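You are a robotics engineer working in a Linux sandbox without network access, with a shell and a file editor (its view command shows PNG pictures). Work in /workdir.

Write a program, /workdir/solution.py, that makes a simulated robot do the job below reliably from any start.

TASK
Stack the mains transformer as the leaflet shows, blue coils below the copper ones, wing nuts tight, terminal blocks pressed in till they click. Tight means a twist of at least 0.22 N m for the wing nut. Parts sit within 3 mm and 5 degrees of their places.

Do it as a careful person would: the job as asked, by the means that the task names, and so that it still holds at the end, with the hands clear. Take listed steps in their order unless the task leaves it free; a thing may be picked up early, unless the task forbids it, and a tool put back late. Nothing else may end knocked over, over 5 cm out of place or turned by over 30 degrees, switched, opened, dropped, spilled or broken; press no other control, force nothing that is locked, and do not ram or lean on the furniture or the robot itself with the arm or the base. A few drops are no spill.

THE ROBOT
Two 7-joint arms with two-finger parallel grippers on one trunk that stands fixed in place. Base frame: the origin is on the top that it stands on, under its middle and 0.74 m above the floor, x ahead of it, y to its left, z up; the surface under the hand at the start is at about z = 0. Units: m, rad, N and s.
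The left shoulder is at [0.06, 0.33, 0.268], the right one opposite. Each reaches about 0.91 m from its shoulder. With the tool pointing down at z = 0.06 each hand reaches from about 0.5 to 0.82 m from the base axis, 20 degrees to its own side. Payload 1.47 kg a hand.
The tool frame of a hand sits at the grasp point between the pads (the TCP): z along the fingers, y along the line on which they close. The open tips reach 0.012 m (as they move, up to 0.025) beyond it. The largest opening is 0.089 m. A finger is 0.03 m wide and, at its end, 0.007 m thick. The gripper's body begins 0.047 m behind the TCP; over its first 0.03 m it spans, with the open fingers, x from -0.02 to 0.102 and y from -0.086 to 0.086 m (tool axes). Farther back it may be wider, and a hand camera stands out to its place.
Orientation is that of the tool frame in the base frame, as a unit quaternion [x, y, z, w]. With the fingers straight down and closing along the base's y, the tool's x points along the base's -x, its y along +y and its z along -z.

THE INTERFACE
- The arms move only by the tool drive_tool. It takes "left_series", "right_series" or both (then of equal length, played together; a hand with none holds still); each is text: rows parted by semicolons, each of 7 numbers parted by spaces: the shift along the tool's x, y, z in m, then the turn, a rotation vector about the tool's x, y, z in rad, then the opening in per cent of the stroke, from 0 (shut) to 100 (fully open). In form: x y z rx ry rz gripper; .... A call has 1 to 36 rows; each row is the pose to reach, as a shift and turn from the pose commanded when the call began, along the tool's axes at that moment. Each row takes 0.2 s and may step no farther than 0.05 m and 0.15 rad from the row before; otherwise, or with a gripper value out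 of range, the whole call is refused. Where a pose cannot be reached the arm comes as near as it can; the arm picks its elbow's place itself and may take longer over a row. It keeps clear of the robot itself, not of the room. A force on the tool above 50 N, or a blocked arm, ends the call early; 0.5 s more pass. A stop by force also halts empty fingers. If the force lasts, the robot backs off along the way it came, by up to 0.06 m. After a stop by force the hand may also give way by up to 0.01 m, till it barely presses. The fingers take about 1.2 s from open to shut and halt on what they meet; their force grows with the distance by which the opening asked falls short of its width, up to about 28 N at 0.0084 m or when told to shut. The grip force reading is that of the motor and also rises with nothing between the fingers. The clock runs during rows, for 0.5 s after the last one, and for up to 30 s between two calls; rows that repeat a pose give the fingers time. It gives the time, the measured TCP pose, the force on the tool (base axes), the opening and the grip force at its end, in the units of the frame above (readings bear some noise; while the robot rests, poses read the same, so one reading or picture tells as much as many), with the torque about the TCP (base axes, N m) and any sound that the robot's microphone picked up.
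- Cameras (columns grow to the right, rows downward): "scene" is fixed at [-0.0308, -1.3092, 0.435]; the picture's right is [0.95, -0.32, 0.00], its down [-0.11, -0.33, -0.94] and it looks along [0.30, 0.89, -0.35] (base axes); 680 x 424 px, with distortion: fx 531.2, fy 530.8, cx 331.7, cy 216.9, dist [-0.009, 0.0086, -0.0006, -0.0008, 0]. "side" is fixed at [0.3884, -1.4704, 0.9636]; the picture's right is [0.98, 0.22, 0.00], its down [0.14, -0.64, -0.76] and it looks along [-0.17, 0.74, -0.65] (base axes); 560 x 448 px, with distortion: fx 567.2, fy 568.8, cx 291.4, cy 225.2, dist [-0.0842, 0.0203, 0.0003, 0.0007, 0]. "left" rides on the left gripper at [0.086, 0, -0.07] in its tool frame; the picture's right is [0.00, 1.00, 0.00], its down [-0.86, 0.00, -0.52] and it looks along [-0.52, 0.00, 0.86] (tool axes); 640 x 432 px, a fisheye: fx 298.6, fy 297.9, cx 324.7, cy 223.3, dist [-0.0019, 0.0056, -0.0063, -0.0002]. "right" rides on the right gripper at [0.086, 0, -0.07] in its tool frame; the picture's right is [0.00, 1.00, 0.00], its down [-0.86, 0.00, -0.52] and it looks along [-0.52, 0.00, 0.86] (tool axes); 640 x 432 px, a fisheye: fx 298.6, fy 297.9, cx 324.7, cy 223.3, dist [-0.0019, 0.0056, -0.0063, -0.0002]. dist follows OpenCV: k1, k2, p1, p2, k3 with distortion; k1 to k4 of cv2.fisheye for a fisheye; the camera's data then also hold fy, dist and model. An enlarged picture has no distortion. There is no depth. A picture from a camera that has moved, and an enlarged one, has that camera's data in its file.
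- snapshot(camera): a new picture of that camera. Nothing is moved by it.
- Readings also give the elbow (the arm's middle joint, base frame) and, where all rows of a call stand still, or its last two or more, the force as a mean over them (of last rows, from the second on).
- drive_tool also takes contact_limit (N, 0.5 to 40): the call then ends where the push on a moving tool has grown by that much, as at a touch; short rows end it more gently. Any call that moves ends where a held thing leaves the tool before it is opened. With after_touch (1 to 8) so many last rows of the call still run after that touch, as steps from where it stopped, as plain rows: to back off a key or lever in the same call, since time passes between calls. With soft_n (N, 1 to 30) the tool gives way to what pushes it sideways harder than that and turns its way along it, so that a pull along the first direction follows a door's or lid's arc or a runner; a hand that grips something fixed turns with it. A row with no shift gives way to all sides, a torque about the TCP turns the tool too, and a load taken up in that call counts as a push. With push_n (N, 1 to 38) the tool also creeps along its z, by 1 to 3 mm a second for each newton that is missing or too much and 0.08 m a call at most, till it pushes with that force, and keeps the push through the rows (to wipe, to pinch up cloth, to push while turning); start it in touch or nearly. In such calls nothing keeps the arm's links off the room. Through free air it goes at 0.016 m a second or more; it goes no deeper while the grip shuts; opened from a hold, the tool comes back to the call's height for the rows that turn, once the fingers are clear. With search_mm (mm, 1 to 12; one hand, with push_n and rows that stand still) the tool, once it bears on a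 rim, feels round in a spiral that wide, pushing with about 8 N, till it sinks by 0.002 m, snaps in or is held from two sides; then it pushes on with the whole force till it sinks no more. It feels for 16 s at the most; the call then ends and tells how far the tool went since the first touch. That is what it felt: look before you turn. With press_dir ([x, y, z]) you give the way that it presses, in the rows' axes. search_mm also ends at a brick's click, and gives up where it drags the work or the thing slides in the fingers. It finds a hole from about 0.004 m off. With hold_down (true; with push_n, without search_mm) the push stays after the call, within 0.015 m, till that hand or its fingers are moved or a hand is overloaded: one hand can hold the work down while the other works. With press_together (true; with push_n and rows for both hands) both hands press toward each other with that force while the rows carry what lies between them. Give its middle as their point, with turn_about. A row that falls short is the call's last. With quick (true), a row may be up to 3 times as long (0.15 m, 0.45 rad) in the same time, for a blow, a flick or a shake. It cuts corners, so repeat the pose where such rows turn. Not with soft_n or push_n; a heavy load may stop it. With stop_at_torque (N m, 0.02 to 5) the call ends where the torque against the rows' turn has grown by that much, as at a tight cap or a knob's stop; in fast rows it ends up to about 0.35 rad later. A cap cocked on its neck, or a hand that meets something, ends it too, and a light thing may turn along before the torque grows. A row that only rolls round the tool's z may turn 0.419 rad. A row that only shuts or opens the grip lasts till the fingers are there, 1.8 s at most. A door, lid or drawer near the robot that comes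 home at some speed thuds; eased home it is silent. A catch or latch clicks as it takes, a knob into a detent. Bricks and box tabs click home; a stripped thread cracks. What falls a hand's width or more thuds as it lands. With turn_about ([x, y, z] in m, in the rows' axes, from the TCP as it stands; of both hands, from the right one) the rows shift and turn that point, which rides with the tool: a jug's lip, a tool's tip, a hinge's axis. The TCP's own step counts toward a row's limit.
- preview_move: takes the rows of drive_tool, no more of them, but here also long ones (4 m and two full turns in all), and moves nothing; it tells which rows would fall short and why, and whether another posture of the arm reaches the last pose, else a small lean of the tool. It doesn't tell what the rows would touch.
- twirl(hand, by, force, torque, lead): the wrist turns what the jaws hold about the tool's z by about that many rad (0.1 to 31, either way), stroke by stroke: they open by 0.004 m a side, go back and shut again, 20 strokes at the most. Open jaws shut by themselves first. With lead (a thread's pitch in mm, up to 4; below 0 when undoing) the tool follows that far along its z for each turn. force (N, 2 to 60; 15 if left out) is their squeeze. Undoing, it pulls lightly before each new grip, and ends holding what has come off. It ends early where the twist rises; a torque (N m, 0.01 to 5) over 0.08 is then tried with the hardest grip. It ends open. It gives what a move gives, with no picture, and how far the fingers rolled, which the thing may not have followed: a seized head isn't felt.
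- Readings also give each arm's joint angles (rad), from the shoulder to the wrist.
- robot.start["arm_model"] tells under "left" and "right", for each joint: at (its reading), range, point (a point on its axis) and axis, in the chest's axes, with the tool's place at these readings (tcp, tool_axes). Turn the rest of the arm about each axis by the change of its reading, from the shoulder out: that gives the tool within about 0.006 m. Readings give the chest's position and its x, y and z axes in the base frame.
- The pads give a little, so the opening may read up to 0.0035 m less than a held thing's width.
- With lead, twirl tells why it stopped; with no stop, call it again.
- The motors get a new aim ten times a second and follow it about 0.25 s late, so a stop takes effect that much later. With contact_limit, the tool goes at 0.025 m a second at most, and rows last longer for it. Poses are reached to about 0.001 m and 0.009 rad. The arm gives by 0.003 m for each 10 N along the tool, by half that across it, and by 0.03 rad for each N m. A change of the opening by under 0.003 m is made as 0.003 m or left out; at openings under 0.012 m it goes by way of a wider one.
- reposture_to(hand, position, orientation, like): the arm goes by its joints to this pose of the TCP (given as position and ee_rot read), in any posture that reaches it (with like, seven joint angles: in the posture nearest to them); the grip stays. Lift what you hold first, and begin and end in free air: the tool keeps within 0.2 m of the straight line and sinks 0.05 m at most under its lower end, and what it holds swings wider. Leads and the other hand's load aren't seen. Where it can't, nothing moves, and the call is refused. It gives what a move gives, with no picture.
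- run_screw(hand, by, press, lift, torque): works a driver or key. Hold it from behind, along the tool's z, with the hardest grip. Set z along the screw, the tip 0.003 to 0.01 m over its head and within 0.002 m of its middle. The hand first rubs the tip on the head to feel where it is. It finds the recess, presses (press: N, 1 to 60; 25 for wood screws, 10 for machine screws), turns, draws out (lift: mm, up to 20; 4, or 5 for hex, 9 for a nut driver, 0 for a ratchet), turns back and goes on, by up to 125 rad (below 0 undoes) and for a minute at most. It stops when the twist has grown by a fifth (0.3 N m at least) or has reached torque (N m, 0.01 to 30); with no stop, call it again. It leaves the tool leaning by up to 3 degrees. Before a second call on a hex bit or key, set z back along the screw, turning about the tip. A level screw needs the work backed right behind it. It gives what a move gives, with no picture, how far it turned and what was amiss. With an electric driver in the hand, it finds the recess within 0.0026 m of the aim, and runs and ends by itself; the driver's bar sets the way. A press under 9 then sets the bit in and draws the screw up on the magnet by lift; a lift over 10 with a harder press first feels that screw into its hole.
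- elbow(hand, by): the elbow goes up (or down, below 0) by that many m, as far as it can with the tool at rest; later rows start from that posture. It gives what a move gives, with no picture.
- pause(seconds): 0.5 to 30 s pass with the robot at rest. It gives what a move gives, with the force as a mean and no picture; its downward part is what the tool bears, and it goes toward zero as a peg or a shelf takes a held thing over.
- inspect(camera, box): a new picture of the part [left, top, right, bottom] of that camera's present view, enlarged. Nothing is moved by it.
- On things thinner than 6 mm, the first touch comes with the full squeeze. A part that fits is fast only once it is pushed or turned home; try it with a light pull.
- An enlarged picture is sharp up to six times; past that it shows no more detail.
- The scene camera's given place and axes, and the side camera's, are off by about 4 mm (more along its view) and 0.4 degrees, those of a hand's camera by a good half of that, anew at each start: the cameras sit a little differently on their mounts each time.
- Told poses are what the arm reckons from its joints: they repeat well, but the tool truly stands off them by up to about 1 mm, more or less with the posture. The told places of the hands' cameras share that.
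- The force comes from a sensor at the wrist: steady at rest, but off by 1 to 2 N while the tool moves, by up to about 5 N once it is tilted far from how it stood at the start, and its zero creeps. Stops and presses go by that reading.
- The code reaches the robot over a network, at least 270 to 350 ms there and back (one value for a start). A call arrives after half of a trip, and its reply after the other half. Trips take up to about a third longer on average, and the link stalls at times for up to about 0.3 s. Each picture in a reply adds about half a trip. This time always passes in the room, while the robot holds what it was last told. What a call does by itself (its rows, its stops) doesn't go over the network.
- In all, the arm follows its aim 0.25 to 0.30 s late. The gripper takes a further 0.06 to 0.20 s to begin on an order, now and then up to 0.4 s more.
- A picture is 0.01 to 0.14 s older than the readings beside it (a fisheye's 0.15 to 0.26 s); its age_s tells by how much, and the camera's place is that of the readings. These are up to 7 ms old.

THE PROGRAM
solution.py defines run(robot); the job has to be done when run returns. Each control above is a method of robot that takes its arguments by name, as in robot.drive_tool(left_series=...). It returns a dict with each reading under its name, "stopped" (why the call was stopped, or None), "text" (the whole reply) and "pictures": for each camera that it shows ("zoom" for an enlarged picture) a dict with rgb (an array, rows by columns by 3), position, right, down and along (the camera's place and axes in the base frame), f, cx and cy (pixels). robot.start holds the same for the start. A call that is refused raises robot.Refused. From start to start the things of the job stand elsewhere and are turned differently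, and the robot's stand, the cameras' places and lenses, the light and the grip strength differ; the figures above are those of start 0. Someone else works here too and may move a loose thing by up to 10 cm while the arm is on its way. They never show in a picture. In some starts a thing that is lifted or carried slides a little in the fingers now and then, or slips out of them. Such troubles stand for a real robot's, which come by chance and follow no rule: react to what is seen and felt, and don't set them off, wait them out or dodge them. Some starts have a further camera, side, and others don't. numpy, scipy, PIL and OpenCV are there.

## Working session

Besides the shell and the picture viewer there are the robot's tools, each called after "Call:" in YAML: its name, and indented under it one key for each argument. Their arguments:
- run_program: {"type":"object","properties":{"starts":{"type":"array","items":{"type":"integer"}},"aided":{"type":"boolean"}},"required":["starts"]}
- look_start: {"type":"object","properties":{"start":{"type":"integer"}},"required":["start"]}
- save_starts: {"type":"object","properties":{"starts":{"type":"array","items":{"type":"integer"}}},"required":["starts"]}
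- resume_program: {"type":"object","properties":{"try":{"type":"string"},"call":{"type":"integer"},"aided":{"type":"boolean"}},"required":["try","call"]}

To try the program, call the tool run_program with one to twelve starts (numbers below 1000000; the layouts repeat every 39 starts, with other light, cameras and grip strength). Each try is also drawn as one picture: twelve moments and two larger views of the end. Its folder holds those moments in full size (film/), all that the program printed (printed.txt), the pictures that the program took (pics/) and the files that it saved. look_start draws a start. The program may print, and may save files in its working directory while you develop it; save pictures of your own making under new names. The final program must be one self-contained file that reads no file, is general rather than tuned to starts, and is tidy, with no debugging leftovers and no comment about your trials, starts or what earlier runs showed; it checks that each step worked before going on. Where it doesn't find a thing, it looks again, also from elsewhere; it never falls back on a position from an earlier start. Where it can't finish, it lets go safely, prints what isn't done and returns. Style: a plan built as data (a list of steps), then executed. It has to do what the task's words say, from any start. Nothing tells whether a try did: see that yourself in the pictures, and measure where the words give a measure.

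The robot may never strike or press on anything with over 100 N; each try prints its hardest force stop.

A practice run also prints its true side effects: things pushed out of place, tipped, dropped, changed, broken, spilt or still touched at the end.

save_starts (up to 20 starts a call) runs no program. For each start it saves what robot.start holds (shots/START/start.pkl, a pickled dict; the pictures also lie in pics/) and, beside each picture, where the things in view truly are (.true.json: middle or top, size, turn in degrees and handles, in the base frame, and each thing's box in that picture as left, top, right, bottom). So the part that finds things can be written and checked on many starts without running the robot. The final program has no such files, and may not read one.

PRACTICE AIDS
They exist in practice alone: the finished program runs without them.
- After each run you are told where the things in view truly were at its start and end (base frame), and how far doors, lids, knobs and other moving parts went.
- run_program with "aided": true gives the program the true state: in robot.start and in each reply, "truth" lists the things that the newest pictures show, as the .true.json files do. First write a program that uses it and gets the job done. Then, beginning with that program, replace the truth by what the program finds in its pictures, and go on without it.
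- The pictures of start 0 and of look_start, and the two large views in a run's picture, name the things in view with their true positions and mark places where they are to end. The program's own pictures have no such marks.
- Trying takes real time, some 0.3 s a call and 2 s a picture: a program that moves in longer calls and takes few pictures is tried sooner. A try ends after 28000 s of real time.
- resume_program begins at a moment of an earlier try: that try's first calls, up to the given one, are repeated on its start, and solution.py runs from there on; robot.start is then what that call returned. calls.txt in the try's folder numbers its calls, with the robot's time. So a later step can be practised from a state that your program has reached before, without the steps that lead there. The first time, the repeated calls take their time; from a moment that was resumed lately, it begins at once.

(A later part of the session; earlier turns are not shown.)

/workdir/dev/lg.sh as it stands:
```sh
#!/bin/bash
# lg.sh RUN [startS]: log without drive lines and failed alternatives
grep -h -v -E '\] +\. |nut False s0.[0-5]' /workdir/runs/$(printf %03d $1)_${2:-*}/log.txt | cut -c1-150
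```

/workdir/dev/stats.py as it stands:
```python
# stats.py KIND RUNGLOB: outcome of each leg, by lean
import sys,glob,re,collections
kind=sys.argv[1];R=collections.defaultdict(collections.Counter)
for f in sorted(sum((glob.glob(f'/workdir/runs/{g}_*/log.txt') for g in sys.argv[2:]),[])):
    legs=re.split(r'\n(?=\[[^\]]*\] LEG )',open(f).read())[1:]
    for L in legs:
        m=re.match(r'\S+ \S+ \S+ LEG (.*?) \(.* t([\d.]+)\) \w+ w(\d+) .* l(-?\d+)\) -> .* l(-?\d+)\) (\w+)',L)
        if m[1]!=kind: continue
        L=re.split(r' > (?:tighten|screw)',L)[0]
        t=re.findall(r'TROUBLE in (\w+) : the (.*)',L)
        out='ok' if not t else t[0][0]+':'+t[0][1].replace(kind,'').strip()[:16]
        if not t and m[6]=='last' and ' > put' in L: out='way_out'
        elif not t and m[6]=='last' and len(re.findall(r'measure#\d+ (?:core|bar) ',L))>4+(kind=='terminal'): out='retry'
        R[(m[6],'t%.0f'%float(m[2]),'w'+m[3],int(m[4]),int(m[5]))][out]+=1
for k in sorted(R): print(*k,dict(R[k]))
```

```bash
cd /workdir && bash dev/lg.sh 44 start62 | awk '/LEG nut/{p=1} p' | head -60 | cut -c1-170; echo; bash dev/lg.sh 44 start24 | awk '/LEG nut/{p=1} p' | grep -v "measure#.*core\|preview" | head -130 | cut -c1-150
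```

```text
[610 1355 1120s] LEG nut (209.5 -372.6 8.0 y-113.4 t0.0) right w18 (219.8 -375.6 39.3 h-15 l-30) -> (403.0 -35.9 39.4 h75 l-30) stop 16.0s
[616 1389 1143s]   measure#95 nut True s0.96 (207.3 -375.3 8.0 y-114.7 t0.0) moved [-2.27 -2.63  0.01] 1.3deg
[622 1402 1150s] TROUBLE in take : the fingers did not close on the nut
[622 1402 1158s] LEG nut (207.3 -375.3 8.0 y-114.7 t0.0) right w39 (203.5 -373.5 29.5 h-25 l-30) -> (397.9 -49.8 29.5 h60 l-30) stop 8.4s
[625 1412 1171s]   measure#99 nut True s0.83 (204.4 -368.7 8.0 y-120.8 t18.3) moved [-2.89  6.57  0.  ] 6.0deg
[625 1412 1171s]   measure#102 nut True s0.83 (204.4 -368.7 8.0 y-120.8 t18.3) moved [-2.89  6.57  0.  ] 6.0deg
[625 1412 1171s] TROUBLE in take : the nut lies a little differently
[625 1412 1179s] LEG nut (204.4 -368.7 8.0 y-120.8 t18.3) right w12 (214.0 -361.8 34.3 h-120 l45) -> (404.9 -35.5 34.4 h-90 l45) stop 8.2s
[628 1431 1190s]   measure#104 nut True s0.90 (204.4 -368.3 8.0 y-121.5 t18.3) moved [ 0.    0.43 -0.  ] 0.7deg
[628 1431 1191s]   measure#105 nut True s0.80 (204.3 -368.2 8.0 y-121.5 t0.0) moved [-0.1   0.48  0.  ] 0.8deg
[628 1431 1191s]   measure#106 nut True s0.89 (204.3 -368.4 8.0 y-121.5 t18.3) moved [-0.04  0.33  0.  ] 0.7deg
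[633 1442 1198s]  > put
[635 1447 1203s] TROUBLE in swing : the nut slipped from the fingers
[637 1451 1206s]  > seek
[653 1487 1233s] SEARCH#107 nut [389.32 -97.12  84.01] 4 views
[653 1487 1268s]   GUESSES ['418 -123 9 s0.45', '370 -176 18 s0.38', '260 -81 133 s0.31', '435 -137 23 s0.26']
[665 1542 1321s] LOCATE#108 nut guess (417.5 -122.5 9.1 y-177.2 t33.2) -> (416.5 -125.6 10.5 y-176.2 t0.0) slant 0 s0.40 4 views 14s None
[677 1580 1359s] LOCATE#109 nut guess (370.3 -176.2 18.4 y-92.4 t25.3) -> (369.4 -180.3 7.2 y-106.8 t0.9) slant 1 s0.11 4 views 15s None
[689 1619 1407s] LOCATE#110 nut guess (260.4 -81.2 132.6 y-136.6 t38.7) -> (275.4 -95.5 138.3 y-80.8 t25.8) slant 47 s0.23 4 views 18s None
[701 1661 1435s] SEARCH#111 nut [ 430.  -116.2    0. ] 4 views
[701 1661 1463s]   GUESSES ['375 -175 23 s0.43', '427 -127 14 s0.43', '259 -79 130 s0.38', '303 -57 15 s0.27']
[710 1712 1498s] SEARCH#112 nut [ 150.  -116.2    0. ] 3 views
[710 1712 1520s]   GUESSES ['143 22 15 s0.40', '251 57 122 s0.34', '159 -81 15 s0.29', '172 17 10 s0.28']
[727 1771 1555s] SEARCH#113 nut [430.  143.8   0. ] 4 views
[727 1771 1582s]   GUESSES ['295 200 24 s0.53', '243 -21 114 s0.45', '254 -48 125 s0.40', '301 -28 115 s0.36']
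[740 1824 1625s] LOCATE#114 nut guess (294.7 200.1 23.7 y55.9 t31.3) -> (290.8 224.0 18.5 y-82.8 t0.0) slant 0 s0.13 4 views 13s None
[755 1875 1666s] LOCATE#115 nut guess (242.9 -21.4 114.3 y-97.8 t37.8) -> (263.8 -42.7 117.4 y88.8 t23.6) slant 66 s0.27 4 views 17s None
[770 1930 1696s] SEARCH#116 nut [ 430.  -376.2    0. ] 4 views
[770 1930 1721s]   GUESSES ['475 -184 12 s0.37', '356 -580 9 s0.35', '267 -569 4 s0.35', '245 -504 6 s0.33']
[788 1996 1758s] SEARCH#117 nut [150.  143.8   0. ] 4 views
[788 1996 1791s]   GUESSES ['-27 316 16 s0.42', '145 53 13 s0.27', '168 22 10 s0.25', '255 100 12 s0.15']
[803 2065 1831s] SEARCH#118 nut [ 150.  -376.2    0. ] 4 views
[803 2065 1858s]   GUESSES ['141 -592 15 s0.52', '202 -568 8 s0.42', '268 -562 12 s0.25', '158 -308 8 s0.23']
[818 2119 1886s] SEARCH#119 nut [430.  403.8   0. ] 4 views
[818 2119 1911s]   GUESSES ['306 539 18 s0.44', '312 575 11 s0.33', '292 315 14 s0.25', '496 223 13 s0.18']
[831 2176 1947s] SEARCH#120 nut [150.  403.8   0. ] 4 views
[831 2176 1973s]   GUESSES ['304 542 13 s0.31', '179 519 15 s0.28', '283 518 4 s0.27', '287 315 19 s0.26']
[831 2176 1973s] TROUBLE in seek : a nut is nowhere to be seen
[831 2176 1973s]  > withdraw
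[833 2208 1986s] END

[493 1118 938s] LEG nut (98.1 -25.9 8.0 y-176.5 t0.0) left w22 (109.1 -26.0 29.2 h0 l-15) -> (294.5 -77.0 29.2 h-120 l-15) stop 5.2s
[496 1128 948s]   measure#82 nut True s0.64 (99.5 -28.8 8.0 y-167.1 t0.0) moved [ 1.35 -2.81  0.  ] 9.3deg
[496 1128 948s]   measure#85 nut True s0.63 (99.4 -28.7 8.0 y-166.5 t0.0) moved [ 1.33 -2.73  0.  ] 10.0deg
[496 1128 949s] TROUBLE in take : the nut lies a little differently
[496 1128 955s] LEG nut (99.4 -28.7 8.0 y-166.5 t0.0) right w18 (116.0 -23.2 30.5 h30 l-30) -> (303.5 -50.4 30.5 h90 l-30) stop 5.9s
[502 1154 973s]   measure#88 nut True s0.75 (99.3 -29.3 8.0 y-166.6 t0.0) moved [-0.11 -0.59  0.  ] 0.2deg
[502 1154 973s]   measure#91 nut True s0.75 (99.3 -29.3 8.0 y-166.6 t0.0) moved [-0.11 -0.59  0.  ] 0.2deg
[507 1168 982s]  > put
[511 1176 993s]   LOAD#94 nut SLID s0.63 [ 6.43 -0.13 -3.84] [-0.05 10.86  0.22]
[514 1179 999s]   LOAD#95 nut held s0.60 [ 0.01 -0.19  0.  ] [0.01 0.07 0.05]
[521 1192 1009s]   measure#98 nut True s0.90 (299.2 -75.5 8.0 y-119.6 t18.3) moved [-0.81 -8.    0.01] 13.1deg
[521 1192 1010s]   measure#101 nut True s0.88 (299.2 -75.5 8.0 y-121.2 t18.3) moved [-0.76 -8.05  0.01] 14.7deg
[521 1192 1015s] LEG nut (299.2 -75.5 8.0 y-121.2 t18.3) right w39 (294.0 -74.5 27.5 h149 l-0) -> (496.6 -282.0 26.5 h71 l62) stop 5.1s
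[524 1203 1031s]   measure#102 nut True s0.89 (299.1 -75.0 8.0 y-120.5 t18.3) moved [-0.13  0.51  0.  ] 0.7deg
[524 1203 1031s]   measure#103 nut True s0.60 (299.2 -74.9 8.0 y-123.6 t0.0) moved [-0.06  0.67 -0.  ] 2.5deg
[529 1216 1046s]  > put
[532 1222 1056s]   LOAD#105 nut held s0.90 [ 0.2  -0.02  0.14] [ 0.05  0.12 -0.03]
[539 1235 1068s]   measure#106 nut True s0.85 (499.5 -268.3 10.5 y149.5 t0.0) moved [-0.53 -0.86  0.  ] 0.5deg
[539 1235 1069s] LEG nut (499.5 -268.3 10.5 y149.5 t0.0) right w39 (499.5 -268.3 34.8 h-120 l0) -> (407.7 92.9 180.7 h58 l-0) last 0.2s
[549 1258 1095s]   measure#112 nut True s0.88 (499.5 -267.9 10.5 y149.3 t0.0) moved [-0.01  0.41  0.01] 0.3deg
[558 1281 1117s]   LOAD#117 nut held s1.01 [-0.11  0.05 -0.17] [-0.13 -0.07  0.1 ]
[563 1292 1136s]  > tighten
[566 1297 1141s]   measure#119 nut True s0.85 (407.5 94.2 157.2 y-31.9 t0.3) moved [-0.22  0.7   0.57] 0.3deg
[572 1308 1171s]   measure#120 nut True s0.97 (407.9 93.4 156.8 y-24.5 t0.4) moved [ 0.44 -0.82 -0.39] 0.8deg
[578 1320 1199s]   measure#121 nut True s0.97 (408.1 93.6 156.2 y-24.8 t0.4) moved [ 0.72 -0.21 -0.65] 0.8deg
[584 1332 1227s]   measure#122 nut True s0.97 (408.1 93.6 155.6 y-24.8 t0.4) moved [ 0.65  0.09 -0.58] 0.8deg
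[590 1344 1254s]   measure#123 nut True s0.99 (408.1 93.5 155.2 y-24.6 t0.4) moved [ 0.73  0.29 -0.41] 1.0deg
[596 1357 1282s]   measure#124 nut True s1.00 (408.3 93.3 154.5 y-24.3 t0.4) moved [ 0.61  0.14 -0.74] 0.7deg
[607 1380 1333s]   measure#125 nut True s0.98 (408.1 93.5 153.6 y-24.9 t0.3) moved [ 0.34 -0.1   0.4 ] 0.9deg
[623 1415 1403s]   measure#126 nut True s0.98 (407.9 93.6 151.5 y-24.2 t0.4) moved [ 0.48 -0.15 -0.28] 0.4deg
[645 1456 1517s]   measure#127 nut True s0.98 (407.5 94.0 149.4 y107.3 t0.3) moved [-0.18  0.41 -0.86] 0.6deg
[646 1458 1521s] LEG nut (328.1 -367.9 8.0 y159.0 t0.0) right w39 (328.9 -365.9 28.2 h69 l-15) -> (392.7 -50.5 158.6 h-62 l75) last 2.3s
[657 1487 1545s]   measure#129 nut True s0.89 (328.6 -369.2 8.0 y158.7 t0.0) moved [ 0.46 -1.3   0.01] 0.3deg
[657 1487 1545s]   measure#130 nut True s0.63 (328.7 -369.3 8.0 y157.1 t18.3) moved [ 0.59 -1.41  0.  ] 1.9deg
[657 1487 1545s]   measure#131 nut True s0.65 (328.3 -369.2 8.0 y161.2 t18.3) moved [ 0.2  -1.29  0.  ] 2.2deg
[666 1510 1565s]   LOAD#132 nut SLID s0.40 [-2.46 -0.02 13.42] [-0.1  14.87  0.01]
[666 1510 1565s] TROUBLE in align : the nut is not seen in the fingers
[676 1522 1579s]   LOAD#134 nut SLID s0.49 [-0.16  0.08  9.32] [-0.16 20.65  0.19]
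[676 1522 1579s] TROUBLE in align : the nut is not seen in the fingers
[677 1524 1581s]  > put
[680 1533 1588s]   LOAD#135 nut SLID s0.48 [ 0.47 -0.1   8.56] [-0.1  20.79  0.13]
[688 1547 1601s]   measure#138 nut True s0.81 (499.8 -264.1 8.0 y67.5 t18.3) moved [-0.15  3.35  0.01] 1.2deg
[688 1547 1602s]   measure#141 nut True s0.81 (499.8 -264.1 8.0 y67.5 t18.3) moved [-0.15  3.35  0.01] 1.2deg
[688 1547 1605s] LEG nut (499.8 -264.1 8.0 y67.5 t18.3) right w16 (496.1 -275.6 38.2 h-90 l-15) -> (468.1 -376.5 38.2 h-30 l-15) stop 3.4s
[691 1556 1613s]   measure#142 nut True s0.67 (500.2 -263.7 8.0 y67.7 t18.3) moved [0.37 0.47 0.  ] 0.2deg
[691 1556 1614s]   measure#145 nut True s0.67 (500.2 -263.7 8.0 y67.7 t18.3) moved [0.37 0.47 0.  ] 0.2deg
[696 1568 1619s]  > put
[698 1573 1623s] TROUBLE in swing : the nut slipped from the fingers
[700 1576 1625s]  > seek
[712 1601 1642s] SEARCH#148 nut [ 459.74 -367.46   43.66] 4 views
[712 1601 1667s]   GUESSES ['477 -345 9 s0.96', '351 -521 11 s0.44', '410 -290 12 s0.35', '289 -511 9 s0.27']
[726 1654 1705s] LOCATE#149 nut guess (476.9 -344.7 9.0 y32.5 t16.8) -> (477.1 -344.6 8.0 y32.0 t18.3) slant 0 s0.86 4 views 12s None
[726 1654 1709s] LEG nut (477.1 -344.6 8.0 y32.0 t18.3) right w39 (481.4 -347.9 27.4 h-58 l0) -> (150.2 83.4 26.5 h-139 l62) stop 4.8s
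[729 1675 1719s]   measure#150 nut True s0.88 (476.7 -344.4 8.0 y31.7 t18.3) moved [-0.4  0.2  0. ] 0.3deg
[729 1675 1719s]   measure#151 nut True s0.63 (476.5 -344.4 8.0 y24.7 t0.0) moved [-0.6   0.25  0.  ] 7.3deg
[734 1688 1725s]  > put
[737 1699 1732s] TROUBLE in swing : the nut slipped from the fingers
[739 1703 1734s]  > seek
[756 1742 1762s] SEARCH#153 nut [ 263.75 -212.88   82.1 ] 4 views
[756 1742 1798s]   GUESSES ['315 -235 19 s0.74', '426 -35 136 s0.32', '205 -284 14 s0.32', '138 -256 3 s0.32']
[769 1799 1845s] LOCATE#154 nut guess (314.6 -235.3 18.5 y109.8 t17.0) -> (314.7 -234.9 18.0 y109.3 t18.3) slant 0 s0.77 4 views 14s None
[769 1799 1850s] LEG nut (314.7 -234.9 18.0 y109.3 t18.3) left w39 (320.0 -235.0 37.4 h19 l0) -> (154.2 -131.8 26.5 h169 l62) stop 4.8s
[772 1824 1859s]   measure#155 nut True s1.07 (314.6 -235.5 18.0 y110.6 t18.3) moved [-0.1  -0.56  0.  ] 1.3deg
[772 1824 1859s]   measure#156 nut True s0.74 (314.6 -235.4 18.0 y113.1 t0.0) moved [-0.07 -0.47 -0.  ] 3.8deg
[777 1838 1865s]  > put
[781 1849 1872s]   LOAD#158 nut SLID s0.98 [ 0.97 -0.23 -0.41] [-0.63 -0.07  0.76]
[790 1874 1976s] TROUBLE in put : the nut is not seen where it was put
[790 1874 1976s]  > seek
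[800 1895 1994s]  > straighten
[805 1904 2001s] TROUBLE in swing : the left arm finds no way there
[821 1948 2026s] SEARCH#169 nut [ 140.   -127.49   10.5 ] 4 views
[821 1948 2054s]   GUESSES ['114 -142 9 s0.80', '165 -3 14 s0.30', '-29 -313 7 s0.27', '137 -127 8 s0.19']
[849 2048 2121s] LOCATE#170 nut guess (114.4 -141.8 8.6 y-86.2 t17.7) -> (114.8 -141.9 8.0 y-86.0 t18.3) slant 0 s0.74 4 views 18s None
[849 2048 2126s] LEG nut (114.8 -141.9 8.0 y-86.0 t18.3) right w16 (112.8 -129.9 38.2 h-60 l15) -> (404.2 -376.1 38.2 h-90 l15) stop 4.4s
[852 2068 2139s]   measure#171 nut True s1.07 (114.5 -141.6 8.0 y-86.2 t18.3) moved [-0.28  0.31 -0.  ] 0.1deg
[852 2068 2139s]   measure#172 nut True s0.87 (114.5 -141.7 8.0 y-85.1 t0.0) moved [-0.27  0.24 -0.  ] 0.9deg
[858 2084 2148s] TROUBLE in take : the fingers did not close on the nut
[858 2084 2153s] LEG nut (114.5 -141.6 8.0 y-86.2 t18.3) right w16 (112.5 -129.6 38.2 h-60 l15) -> (404.2 -376.1 38.2 h-90 l15) stop 5.4s
[860 2090 2158s]   measure#174 nut True s1.07 (115.2 -144.7 8.0 y-87.8 t18.3) moved [ 0.69 -3.09 -0.  ] 1.6deg
[860 2090 2158s]   measure#175 nut True s0.91 (115.2 -144.7 8.0 y-86.6 t0.0) moved [ 0.66 -3.16  0.  ] 0.5deg
[865 2101 2165s]  > put
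[869 2109 2174s]   LOAD#177 nut held s1.06 [0.16 0.02 0.14] [-0.41 -0.    0.65]
[871 2115 2179s] TROUBLE in put : the nut slipped from the fingers
[873 2118 2182s]  > seek
[886 2145 2201s] SEARCH#178 nut [ 400.44 -387.57    8.43] 4 views
[886 2145 2226s]   GUESSES ['400 -391 9 s1.02', '331 -556 9 s0.28', '231 -569 2 s0.07', '216 -302 3 s0.06']
[898 2195 2264s] LOCATE#179 nut guess (399.9 -390.6 8.8 y-118.4 t15.2) -> (399.9 -391.5 10.2 y-123.1 t15.5) slant 3 s0.82 4 views 12s None
[898 2195 2267s] LEG nut (399.9 -391.5 10.2 y-123.1 t15.5) right w39 (395.4 -389.6 27.8 h147 l1) -> (148.9 82.1 25.6 h-139 l62) stop 3.6s
[902 2221 2276s]   measure#180 nut True s0.81 (399.5 -390.4 10.2 y-124.6 t15.5) moved [-0.32  1.2  -0.01] 1.4deg
[908 2236 2281s] TROUBLE in take : the fingers did not close on the nut
[908 2236 2286s] LEG nut (399.5 -390.4 10.2 y-124.6 t15.5) right w39 (395.1 -388.3 27.8 h146 l1) -> (148.9 82.1 25.6 h-139 l62) stop 4.4s
[910 2242 2288s]   measure#181 nut True s0.80 (399.5 -394.0 10.2 y-130.3 t15.5) moved [-0.07 -3.63 -0.  ] 5.8deg
[916 2257 2294s] TROUBLE in take : the fingers did not close on the nut
[916 2257 2299s] LEG nut (399.5 -394.0 10.2 y-130.3 t15.5) right w39 (395.3 -391.5 27.8 h140 l1) -> (148.9 82.1 25.6 h-139 l62) stop 4.5s
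[918 2262 2301s]   measure#182 nut True s0.85 (398.8 -396.9 10.2 y-132.5 t15.5) moved [-0.68 -2.9  -0.01] 2.2deg
[924 2278 2308s] TROUBLE in take : the fingers did not close on the nut
[924 2278 2312s] LEG nut (398.8 -396.9 10.2 y-132.5 t15.5) right w39 (394.7 -394.3 27.8 h-42 l-1) -> (145.0 74.2 25.5 h180 l-0) stop 4.6s
[927 2290 2317s]   measure#183 nut True s0.82 (398.7 -401.3 10.2 y-130.7 t15.5) moved [-0.05 -4.37 -0.  ] 1.9deg
[933 2306 2323s] TROUBLE in take : the fingers did not close on the nut
[933 2306 2333s] LEG nut (398.7 -401.3 10.2 y-130.7 t15.5) right w39 (394.6 -398.8 27.8 h-41 l-1) -> (139.9 67.6 25.7 h79 l-1) stop 9.5s
[935 2316 2337s]   measure#184 nut True s0.80 (397.3 -404.8 10.2 y-132.1 t15.5) moved [-1.46 -3.56 -0.  ] 1.4deg
[935 2316 2337s]   measure#185 nut True s0.80 (397.3 -404.8 10.2 y-132.1 t15.5) moved [-1.46 -3.56 -0.  ] 1.4deg
[941 2331 2344s] TROUBLE in take : the fingers did not close on the nut
[941 2331 2354s] LEG nut (397.3 -404.8 10.2 y-132.1 t15.5) right w18 (403.1 -400.0 37.2 h75 l-0) -> (147.1 69.9 35.2 h15 l-0) stop 10.5s
[944 2346 2360s] TROUBLE in take : the nut is not where it was
[944 2346 2360s]  > seek
[956 2366 2372s] SEARCH#188 nut [ 397.28 -404.83   10.18] 4 views
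[956 2366 2394s]   GUESSES ['396 -408 9 s1.11', '275 -609 12 s0.67', '339 -555 8 s0.13', '349 -573 2 s0.07']
[968 2415 2423s] LOCATE#189 nut guess (395.7 -407.6 8.6 y-133.2 t16.8) -> (395.5 -407.8 9.7 y-133.4 t13.8) slant 5 s0.81 4 views 13s None
[968 2415 2430s] LEG nut (395.5 -407.8 9.7 y-133.4 t13.8) right w39 (392.6 -412.4 31.8 h-43 l13) -> (499.8 -267.2 30.7 h120 l15) stop 6.2s
[971 2438 2437s]   measure#190 nut True s0.87 (395.4 -408.1 9.7 y-133.8 t13.8) moved [-0.12 -0.29 -0.  ] 0.4deg
[977 2453 2443s] TROUBLE in take : the fingers did not close on the nut
[977 2453 2452s] LEG nut (395.4 -408.1 9.7 y-133.8 t13.8) right w18 (401.1 -403.4 36.7 h75 l0) -> (147.4 73.8 35.3 h45 l0) stop 9.4s
[981 2470 2458s] TROUBLE in take : the nut is not where it was
[981 2470 2458s]  > seek
[997 2496 2469s] SEARCH#193 nut [ 395.37 -408.12    9.73] 4 views
[997 2496 2490s]   GUESSES ['397 -411 9 s1.10', '274 -608 11 s0.67', '235 -562 11 s0.39', '349 -572 3 s0.09']
[1013 2549 2521s] LOCATE#194 nut guess (397.3 -411.1 9.3 y-132.3 t17.5) -> (397.4 -411.0 8.7 y-132.1 t17.1) slant 3 s0.82 4 views 12s None
[1013 2549 2531s] LEG nut (397.4 -411.0 8.7 y-132.1 t17.1) right w16 (404.7 -401.2 38.8 h75 l-15) -> (152.2 71.1 38.5 h15 l-15) stop 9.9s
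[1017 2580 2540s]   measure#195 nut True s0.76 (398.1 -410.3 8.7 y-133.2 t17.1) moved [ 0.77  0.7  -0.  ] 1.1deg
[1017 2580 2540s]   measure#196 nut True s0.76 (398.1 -410.3 8.7 y-133.2 t17.1) moved [ 0.77  0.7  -0.  ] 1.1deg
[1023 2594 2544s] TROUBLE in take : the fingers did not close on the nut
[1023 2594 2554s] LEG nut (398.1 -410.3 8.7 y-133.2 t17.1) right w18 (403.9 -405.5 35.7 h-105 l-0) -> (133.0 75.1 35.4 h15 l-0) stop 9.6s
[1027 2612 2560s]   measure#197 nut True s1.02 (394.6 -412.5 8.7 y-140.8 t17.1) moved [-3.54 -2.17  0.  ] 7.6deg
[1027 2612 2560s] TROUBLE in take : the nut lies a little differently
[1027 2612 2564s] LEG nut (394.6 -412.5 8.7 y-140.8 t17.1) right w39 (390.9 -410.1 26.4 h130 l3) -> (148.9 82.1 25.6 h-139 l62) stop 4.5s
[1032 2628 2569s]   measure#198 nut True s0.91 (395.1 -412.2 8.7 y-142.0 t17.1) moved [ 0.5   0.27 -0.  ] 1.2deg
[1038 2644 2574s] TROUBLE in take : the fingers did not close on the nut
[1038 2644 2579s] LEG nut (395.1 -412.2 8.7 y-142.0 t17.1) right w39 (391.5 -409.7 26.4 h129 l3) -> (148.9 82.1 25.6 h-139 l62) stop 4.1s
[1040 2650 2581s]   measure#199 nut True s0.86 (393.8 -413.8 8.7 y-143.1 t17.1) moved [-1.27 -1.6  -0.01] 1.1deg
```

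```bash
cd /workdir && ls runs/044_start22/pics | tail -3; cat dev/vm.py; sed -n 150,361p src/b_shapes.py
```

```text
995_zoom.png
998_zoom.json
998_zoom.png
from off import *
def loadm(run,n):
    d=pickle.load(open(glob.glob(f'/workdir/runs/{int(run):03d}_*/v/{int(n):03d}.pkl')[0] if str(run).isdigit() else f'/workdir/runs/{run}/v/{int(n):03d}.pkl','rb'))
    pics=[];oth=[Thing(*o) for o in d['others']]
    for p in d['pics']:
        h=FH();h.pose=p['tool'];h.opening=p['opening'];h.mount_error=p['mount'];h.in_hand=p.get('in_hand');h.load=oth[d['load'][0]] if d.get('load') else None
        pics.append(Picture(dict(p,rgb=cv2.imdecode(p['jpg'],1)),h))
    return d,pics,oth
if __name__=='__main__':
    ims=[]
    for n in sys.argv[2:]:
        d,pics,oth=loadm(sys.argv[1],n)
        ims+=[draw(p,[Thing(d['kind'],d['after'])],oth) for p in pics]
    mont(ims,'/workdir/pics/m1.png',min(3,len(ims)),.8 if len(ims)>2 else 1)
    """Pinches on a nut's wing tips. Those at an angle to the wings hold less well, but get at a rolled nut."""
    def tips(*across):
        return np.array([(s * 19.4, s * y, z) for s in (1, -1) for y in across for z in (3.5, 5, 6.5)]) * MM

    askew = [Pinch(turn(Z, side * 0.7 * WING_DOWN)[:3, X], 38.8 * MM, tips(side * 1.3), 1.5, (QUARTER, -QUARTER))
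             for side in (1, -1)]
    return [Pinch(np.eye(3)[X], 38.8 * MM, tips(-1.5, 0, 1.5)), *askew]


PLATE_TOP, LEG_TOP, COLLAR_TOP, STUD_TOP, BAR_TOP = 34.0, 103.0, 33.0, 150.0, 135.0
LEG, STUD, SOCKET = 38.0, 81.0, 21.0
BOARD_TOP = 10 * MM
ON_SIDE, ON_END, UPSIDE_DOWN = turn(X, QUARTER), turn(Y, QUARTER), turn(X, math.pi)
RING_FACE = ((19, 19), (19, 6), (6, 19))
WING = [(8.0, -7.65), (16.9, -2.85), (18.95, 5.0), (16.0, 10.3), (11.2, 8.55), (7.7, 2.2)]
WING_DOWN = math.radians(18.3)      # a nut on its side rolls this far, onto a wing
LEAFLET_SLOPE = turn(Y, -math.radians(62))


def coil(colour):
    edges = [oblong(0, 0, z, side, side, 3) for z in (14, -14) for side in (50, 25.3)]
    edges += [oblong(0, 0, z, 50, 50, 6) for z in (12, -12)]
    return Shape(square_ring(28), edges, colour, face(28, QUARTER, *RING_FACE), [rest(14), rest(25, ON_SIDE, False)],
                 alike=symmetries(4, True), pinches=square_pinches(20))


SHAPES = {
    "core": Shape(
        [box(0, 0, 3.5, 194, 84, 7), box(0, 0, 20, 124, 30, 26), box(0, 0, 33, 132, 54, 2)]
        + [solid for s in (1, -1) for solid in (box(s * LEG, 0, 68.5, 24, 24, 69), drum(s * STUD, 0, 20, 18, 26),
                                               drum(s * STUD, 0, 91.5, 8, 117))],
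        [oblong(0, 0, 6.7, 194, 84, 7), oblong(0, 0, PLATE_TOP, 131.6, 53.6, 4)]
        + [edge for s in (1, -1) for edge in (oblong(s * LEG, 0, LEG_TOP, 23.4, 23.4, 2.5),
                                              uprights(s * LEG, 36, 101, 23.7, 23.7, 8),
                                              oblong(s * LEG, 0, PLATE_TOP, 24, 24, 5),
                                              circle(s * STUD, 0, 32.6, 8.7, 14),
                                              circle(s * STUD, 0, STUD_TOP, 3, 16))],
        "brown", face(PLATE_TOP, math.pi, (5, 5), (5, 20), (16, 12), (30, 21), (58, 21)), [rest(0)],
        rods=[(s * STUD, 0, low, high, 3.9) for s in (1, -1) for low, high in ((40, 128), (130, 149))],
        alike=symmetries(2)),
    "leaflet": Shape([box(152, 0, -50, 304, 420, 100), box(76, 0, -90, 152, 420, 180)],
                     [oblong(152, 0, 0, 304, 420, 8)], rests=[rest(1, LEAFLET_SLOPE)]),
    "board": Shape(
        [box(0, 0, 5, 180, 190, 10)]
        + [solid for s in (1, -1) for solid in (box(s * 60, -65, 14, 17, 41, 8), drum(s * 60, 65, 20, 8, 20))],
        [oblong(0, 0, 10, 180, 190, 7)] + [oblong(0, s * 35, 10, 20, 6, 2) for s in (1, -1)],
        "wood", face(10, math.pi, (20, 10), (70, 10), (20, 80), (80, 85)), [rest(0)], alike=symmetries(1)),
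    "pedestal": Shape([box(0, 0, 4, 70, 70, 8), box(0, 0, 8.5, 38, 38, 17)]),
    "blocks": Shape([box(s * 55, 0, 6, 12, 48, 12) for s in (1, -1)] + [box(0, 0, 2, 98, 12, 4)]),
    "robot": Shape([drum(60, s * 330, 150, 130, 300) for s in (1, -1)]
                   + [drum(0, 0, 30, 92, 60), box(-12, 0, 88, 186, 58, 56)]
                   + [drum(30 - z / 4, 0, z, 52, 60) for z in range(140, 700, 60)]),
    "parked arm": Shape([drum(0, 0, 400, 230, 520)]),
    "room": Shape([box(300, 0, -50, 3000, 3000, 100), box(1200, 0, 500, 1000, 3000, 1000)]
                  + [box(x, s * 1080, z / 2, length, 1000, z) for s in (1, -1)
                     for x, length, z in ((300, 1000, 70), (720, 400, 280))]),
    "spacer": Shape(
        square_ring(6), [oblong(0, 0, z, side, side, 3) for z in (3, -3) for side in (50, 25.3)],
        "red", face(6, QUARTER, *RING_FACE), [rest(3)], alike=symmetries(4, True), pinches=square_pinches(6),
        dip=1.5 * MM, holder="pedestal"),
    "blue coil": coil("blue"),
    "copper coil": coil("copper"),
    "yoke": Shape(
        [box(0, 0, 0, 100, 24, 24)], [cuboid(99.7, 23.7, 23.7, 3)],
        "grey", face(24, math.pi, (10, 6), (25, 6), (42, 6)), [rest(12), rest(50, ON_END, False)],
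        alike=symmetries(4, True, X), crisp=0.75,
        pinches=[pinch((0, 1, 0), 24, (12, 0, 7)), pinch((0, 0, 1), 24, (12, 7, 0))]),
    "bar": Shape(
        [box(0, 0, 0, 194, 30, 8)],
        [oblong(0, 0, z, 194, 30, 4) for z in (4, -4)]
        + [circle(s * x, 0, z, radius, count) for s in (1, -1) for z in (4, -4)
           for x, radius, count in ((STUD, 4.5, 20), (SOCKET - 7, 2.05, 10), (SOCKET + 7, 2.05, 10))],
        "grey", face(8, math.pi, (5, 8), (45, 8), (70, 8)), [rest(4)], alike=symmetries(2, True),
        pinches=[pinch((0, 1, 0), 30, (12, 0, 4))], dip=2 * MM, holder="blocks"),
    "sleeve": Shape(
        [drum(0, 0, 0, 15, 93)],
        [circle(0, 0, s * z, radius, 20) for s in (1, -1) for radius, z in ((7, 47), (4.65, 46.3))],
        "grey", face(94, 0, (4.3, 4.3)), [rest(47), rest(7.5, ON_SIDE, False)],
        rods=[(0, 0, -46.5, 46.5, 7.4)], alike=symmetries(24, True), crisp=0.75,
        pinches=round_pinches(15, 14, 39) + round_pinches(15, 14, -39)),
    "washer": Shape(
        [drum(0, 0, 0, 24, 3)], [circle(0, 0, z, radius, count) for z in (1.5, -1.5)
                                 for radius, count in ((11.6, 32), (4.6, 20))],
        "grey", face(3, 0, (6, 6)), [rest(1.5)], alike=symmetries(24, True),
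        pinches=round_pinches(24, 3, 0), dip=3 * MM),
    "nut": Shape(
        [drum(0, 0, -4.85, 16, 11.3)] + [solid for s in (1, -1) for solid in (
            box(s * 12.3, 0, -0.3, 8.6, 3.2, 5), box(s * 14.3, 0, 4.5, 7.6, 3.2, 8))],
        [chain([(s * x, y, z) for x, z in WING], 1.4) for s in (1, -1) for y in (1.5, -1.5)]
        + [circle(0, 0, z, radius, round(2.8 * radius))
           for z, radius in ((-10.5, 7.7), (-10.5, 5.3), (-9.85, 8.05), (0.8, 7.4), (0.8, 4.3))],
        "grey", Face(9.6 * MM, 2 * math.pi, MM * np.array([(s * 14, -y) for s in (1, -1) for y in (0, 5)])),
        [rest(8, ON_SIDE @ turn(Z, roll)) for roll in (0, WING_DOWN, -WING_DOWN)]
        + [rest(10.5), rest(10.3, UPSIDE_DOWN, False), rest(7, turn(X, math.radians(122)), False)],
        rods=[(0, 0, -9.85, 0.3, 8.05)], alike=symmetries(2), spins=True, dip=1.5 * MM, least_cover=0.2, crisp=0.7,
        similar=[turn(Z, count * WING_DOWN) for count in (1, -1, 2, -2)],
        tilts=[raised(turn(X, s * angle), (10.5 * math.cos(angle) + 7.7 * math.sin(angle)) * MM)
               for s in (1, -1) for angle in np.radians([14, 29])],
        pinches=wing_pinches()),
    "terminal": Shape(
        [box(0, 0, 0, 28, 18, 16)] + [drum(s * 7, 0, -11.5, 3.8, 7) for s in (1, -1)],
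        [cuboid(27.7, 17.8, 16.1, 1.8)] + [circle(s * 7, 0, 9.2, 3.05, 12) for s in (1, -1)]
        + [circle(s * 7, 9.15, -0.5, 2.15, 12, Y) for s in (1, -1)],
        "green", face(18, 2 * math.pi, (2, 5), (11, 5)),
        [rest(9, ON_SIDE), rest(9, inverse(ON_SIDE)), rest(8, stands=False), rest(9, UPSIDE_DOWN, False),
         rest(14, ON_END, False), rest(14, inverse(ON_END), False)],
        rods=[(s * 7, 0, -14, -8, 1.9) for s in (1, -1)], alike=symmetries(1), similar=symmetries(4, True, X)[1:],
        marks=[(s * x, y, z, plain) for s in (1, -1) for x, y, z, plain in (
            (7, 0, 9.3, False), (7, 9.2, -0.5, False), (7, -9.2, -0.5, True), (9.4, 0, -8.2, True))],
        pinches=[pinch((1, 0, 0), 28, (0, 7, 5), 1.5), pinch((0, 1, 0), 18, (12, 0, 4), 1.5)],
        dip=2.5 * MM, crisp=0.75),
}


@dataclass(eq=False)
class Thing:
    kind: str
    pose: np.ndarray
    score: float = 0.0      # how well the pictures bore it out
    sure: bool = False      # whether it has just been seen from close by and from several sides

    @property
    def shape(self):
        return SHAPES[self.kind]


def undersides(shape, standing=False):
    """The shape's resting poses, one for each side that it can lie on."""
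    poses = [lying.pose @ same for lying in shape.rests if lying.stands or not standing for same in shape.alike]
    return list({tuple(np.round(pose[2], 4) + 0.0): pose for pose in poses[::-1]}.values())


def standing_poses(shape):
    """The poses in which it may be put down."""
    return shape.tilts + undersides(shape, True)


def underside_of(shape, pose):
    return max(undersides(shape), key=lambda side: side[2, :3] @ pose[2, :3])


def floor_of(shape, pose):
    """The height of what the thing rests on."""
    return pose[2, 3] - underside_of(shape, pose)[2, 3]


def lowest_of(shape, pose):
    return to_world(pose, shape.outline(np.ones(3))[:, :3])[:, Z].min()


def slant_of(shape, pose):
    """How far the thing is tipped out of its nearest rest."""
    return math.acos(min(underside_of(shape, pose)[2, :3] @ pose[2, :3], 1))


def levelled(shape, pose, floor):
    """The nearest pose in which the thing rests on the floor."""
    side = underside_of(shape, pose)
    return raised(tipped_up(pose, side[2, :3]), floor + side[2, 3] - pose[2, 3])


def similar_poses(shape, pose):
    """The pose, and the rests on the same floor that it could be mistaken for or could roll into."""
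    others = [pose @ other for other in shape.similar]
    return [pose] + [levelled(shape, other, floor_of(shape, pose)) for other in others if slant_of(shape, other) < 0.05]


def distance_to(solids, points):
    """Signed distance of points to the nearest of the solids, all in the solids' frame."""
    nearest = np.full(points.shape[:-1], np.inf)
    for solid in solids:
        x, y, z = (abs(points[..., k] - solid[k]) for k in range(3))
        if solid[6]:
            x, y = np.sqrt(x * x + y * y), -1.0
        over = np.broadcast_arrays(x - solid[3], y - solid[4], z - solid[5])
        outside = np.sqrt(sum(np.maximum(each, 0) ** 2 for each in over))
        nearest = np.minimum(nearest, outside + np.minimum(functools.reduce(np.maximum, over), 0))
    return nearest


def hidden_by(solids, eye, points, skin):
    """Whether the sight line from eye to each point passes a solid thinned by skin."""
    origin = eye - solids[:, :3]
    ray = (points - eye)[:, None, :] + 1e-12
    half = np.maximum(solids[:, 3:6] - skin, 1e-5)
    one, other = (-half - origin) / ray, (half - origin) / ray
    enter, leave = np.minimum(one, other).max(-1), np.maximum(one, other).min(-1)
    a = (ray[..., :2] ** 2).sum(-1)
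    b = (ray[..., :2] * origin[:, :2]).sum(-1)
    root = b * b - a * ((origin[:, :2] ** 2).sum(-1) - half[:, 0] ** 2)
    chord = np.sqrt(np.maximum(root, 0))
    is_round = solids[:, 6] > 0
    enter = np.where(is_round, np.maximum(enter, (-b - chord) / a), enter)
    leave = np.where(is_round, np.minimum(leave, (-b + chord) / a), leave)
    return (np.maximum(enter, 0) < np.minimum(leave, 1)).any(1)


def tip_reach(opening):
    """How far the finger tips stand beyond the TCP; the linkage swings them out as they close."""
    return math.sqrt(0.055 ** 2 - (opening / 2 - 0.0089) ** 2) - 0.0297


def hand_solids(opening):
    """Fingers and body in the tool frame, as far as they hide things from the hand's camera."""
    y, z = opening / 2 / MM, tip_reach(opening) / MM + 4
    solids, link = [box(0, 0, -95, 42, 108, 110)], max(y - 8, min(y, 8))
    for s in (1, -1):
        solids += [box(0, s * (y + 3.5), z - 23.5, 32, 7, 47), box(0, s * (y + 7), z - 36, 22, 14, 38),
                   box(0, s * (link + 22), z - 70, 30, 44, 56)]
    return np.array(solids)
```

```bash
cd /workdir && python3 dev/stats.py nut 041 042 043 044 | cut -c1-200; python3 dev/vm.py 044_start62 107 108
```

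```text
last t0 w39 -30 -30 {'ok': 1}
last t0 w39 -30 60 {'ok': 20, 'take:lies a little di': 1}
last t0 w39 -15 -15 {'ok': 2}
last t0 w39 -15 75 {'take:lies a little di': 3, 'take:is not where it ': 1, 'ok': 15, 'retry': 1, 'align:is not seen in t': 1}
last t0 w39 0 0 {'ok': 38, 'take:fingers did not ': 1, 'take:is not where it ': 1}
last t0 w39 0 90 {'take:lies a little di': 1, 'ok': 1}
last t18 w39 0 90 {'ok': 5, 'way_out': 1, 'take:fingers did not ': 3, 'deliver:slipped from the': 1, 'swing:slipped from the': 1, 'take:fingers met some': 11}
stop t0 w14 -30 -30 {'ok': 1}
stop t0 w16 -30 -30 {'ok': 1}
stop t0 w18 -30 -30 {'take:lies a little di': 1, 'ok': 1, 'take:fingers did not ': 1}
stop t0 w20 -30 -30 {'ok': 3}
stop t0 w20 -15 -15 {'ok': 1}
stop t0 w22 -30 -30 {'ok': 1}
stop t0 w22 -15 -15 {'take:lies a little di': 1}
stop t0 w26 -30 -30 {'deliver:slipped from the': 1, 'put:is not seen wher': 1}
stop t0 w39 -30 -30 {'ok': 4, 'take:lies a little di': 1}
stop t0 w39 -30 2 {'take:fingers did not ': 1, 'put:is not seen wher': 3, 'take:lies a little di': 1, 'swing:slipped from the': 1}
stop t0 w39 -15 -15 {'take:lies a little di': 2, 'ok': 2}
stop t0 w39 0 0 {'ok': 4, 'take:is not where it ': 1}
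stop t0 w39 0 61 {'take:is not where it ': 1, 'ok': 2}
stop t0 w39 15 15 {'ok': 1, 'swing:slipped from the': 1}
stop t0 w39 30 -31 {'ok': 6, 'take:fingers did not ': 1, 'take:lies a little di': 1}
stop t0 w39 30 -2 {'take:is not where it ': 1}
stop t0 w39 45 -16 {'ok': 2}
stop t0 w39 45 45 {'swing:right arm finds ': 1}
stop t14 w18 0 0 {'take:is not where it ': 1}
stop t14 w39 13 15 {'take:fingers did not ': 1}
stop t16 w18 0 0 {'take:is not where it ': 1}
stop t16 w39 -1 -1 {'take:fingers did not ': 1}
stop t16 w39 -1 0 {'take:fingers did not ': 1}
stop t16 w39 1 62 {'take:fingers did not ': 3}
stop t17 w16 -15 -15 {'take:fingers did not ': 1}
stop t17 w18 0 0 {'take:lies a little di': 1}
stop t17 w39 3 62 {'take:fingers did not ': 1, 'deliver:slipped from the': 1}
stop t18 w12 45 45 {'swing:slipped from the': 1}
stop t18 w16 -15 -15 {'deliver:slipped from the': 1, 'swing:slipped from the': 1}
stop t18 w16 15 15 {'take:fingers did not ': 1, 'put:slipped from the': 1}
stop t18 w18 -30 -30 {'ok': 1}
stop t18 w20 -30 -30 {'ok': 3}
stop t18 w24 -15 -15 {'take:fingers did not ': 1}
stop t18 w26 -30 -30 {'take:fingers did not ': 1, 'take:right arm fell s': 1}
stop t18 w30 -30 -30 {'take:lies a little di': 1}
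stop t18 w34 -30 -30 {'put:is not seen wher': 1}
stop t18 w39 0 0 {'ok': 21, 'take:fingers did not ': 2, 'fit:did not get to i': 1}
stop t18 w39 0 62 {'ok': 29, 'swing:slipped from the': 3, 'deliver:slipped from the': 1, 'put:is not seen wher': 1}
stop t32 w39 -2 -2 {'ok': 1}
stop t32 w39 62 -31 {'ok': 1}
```

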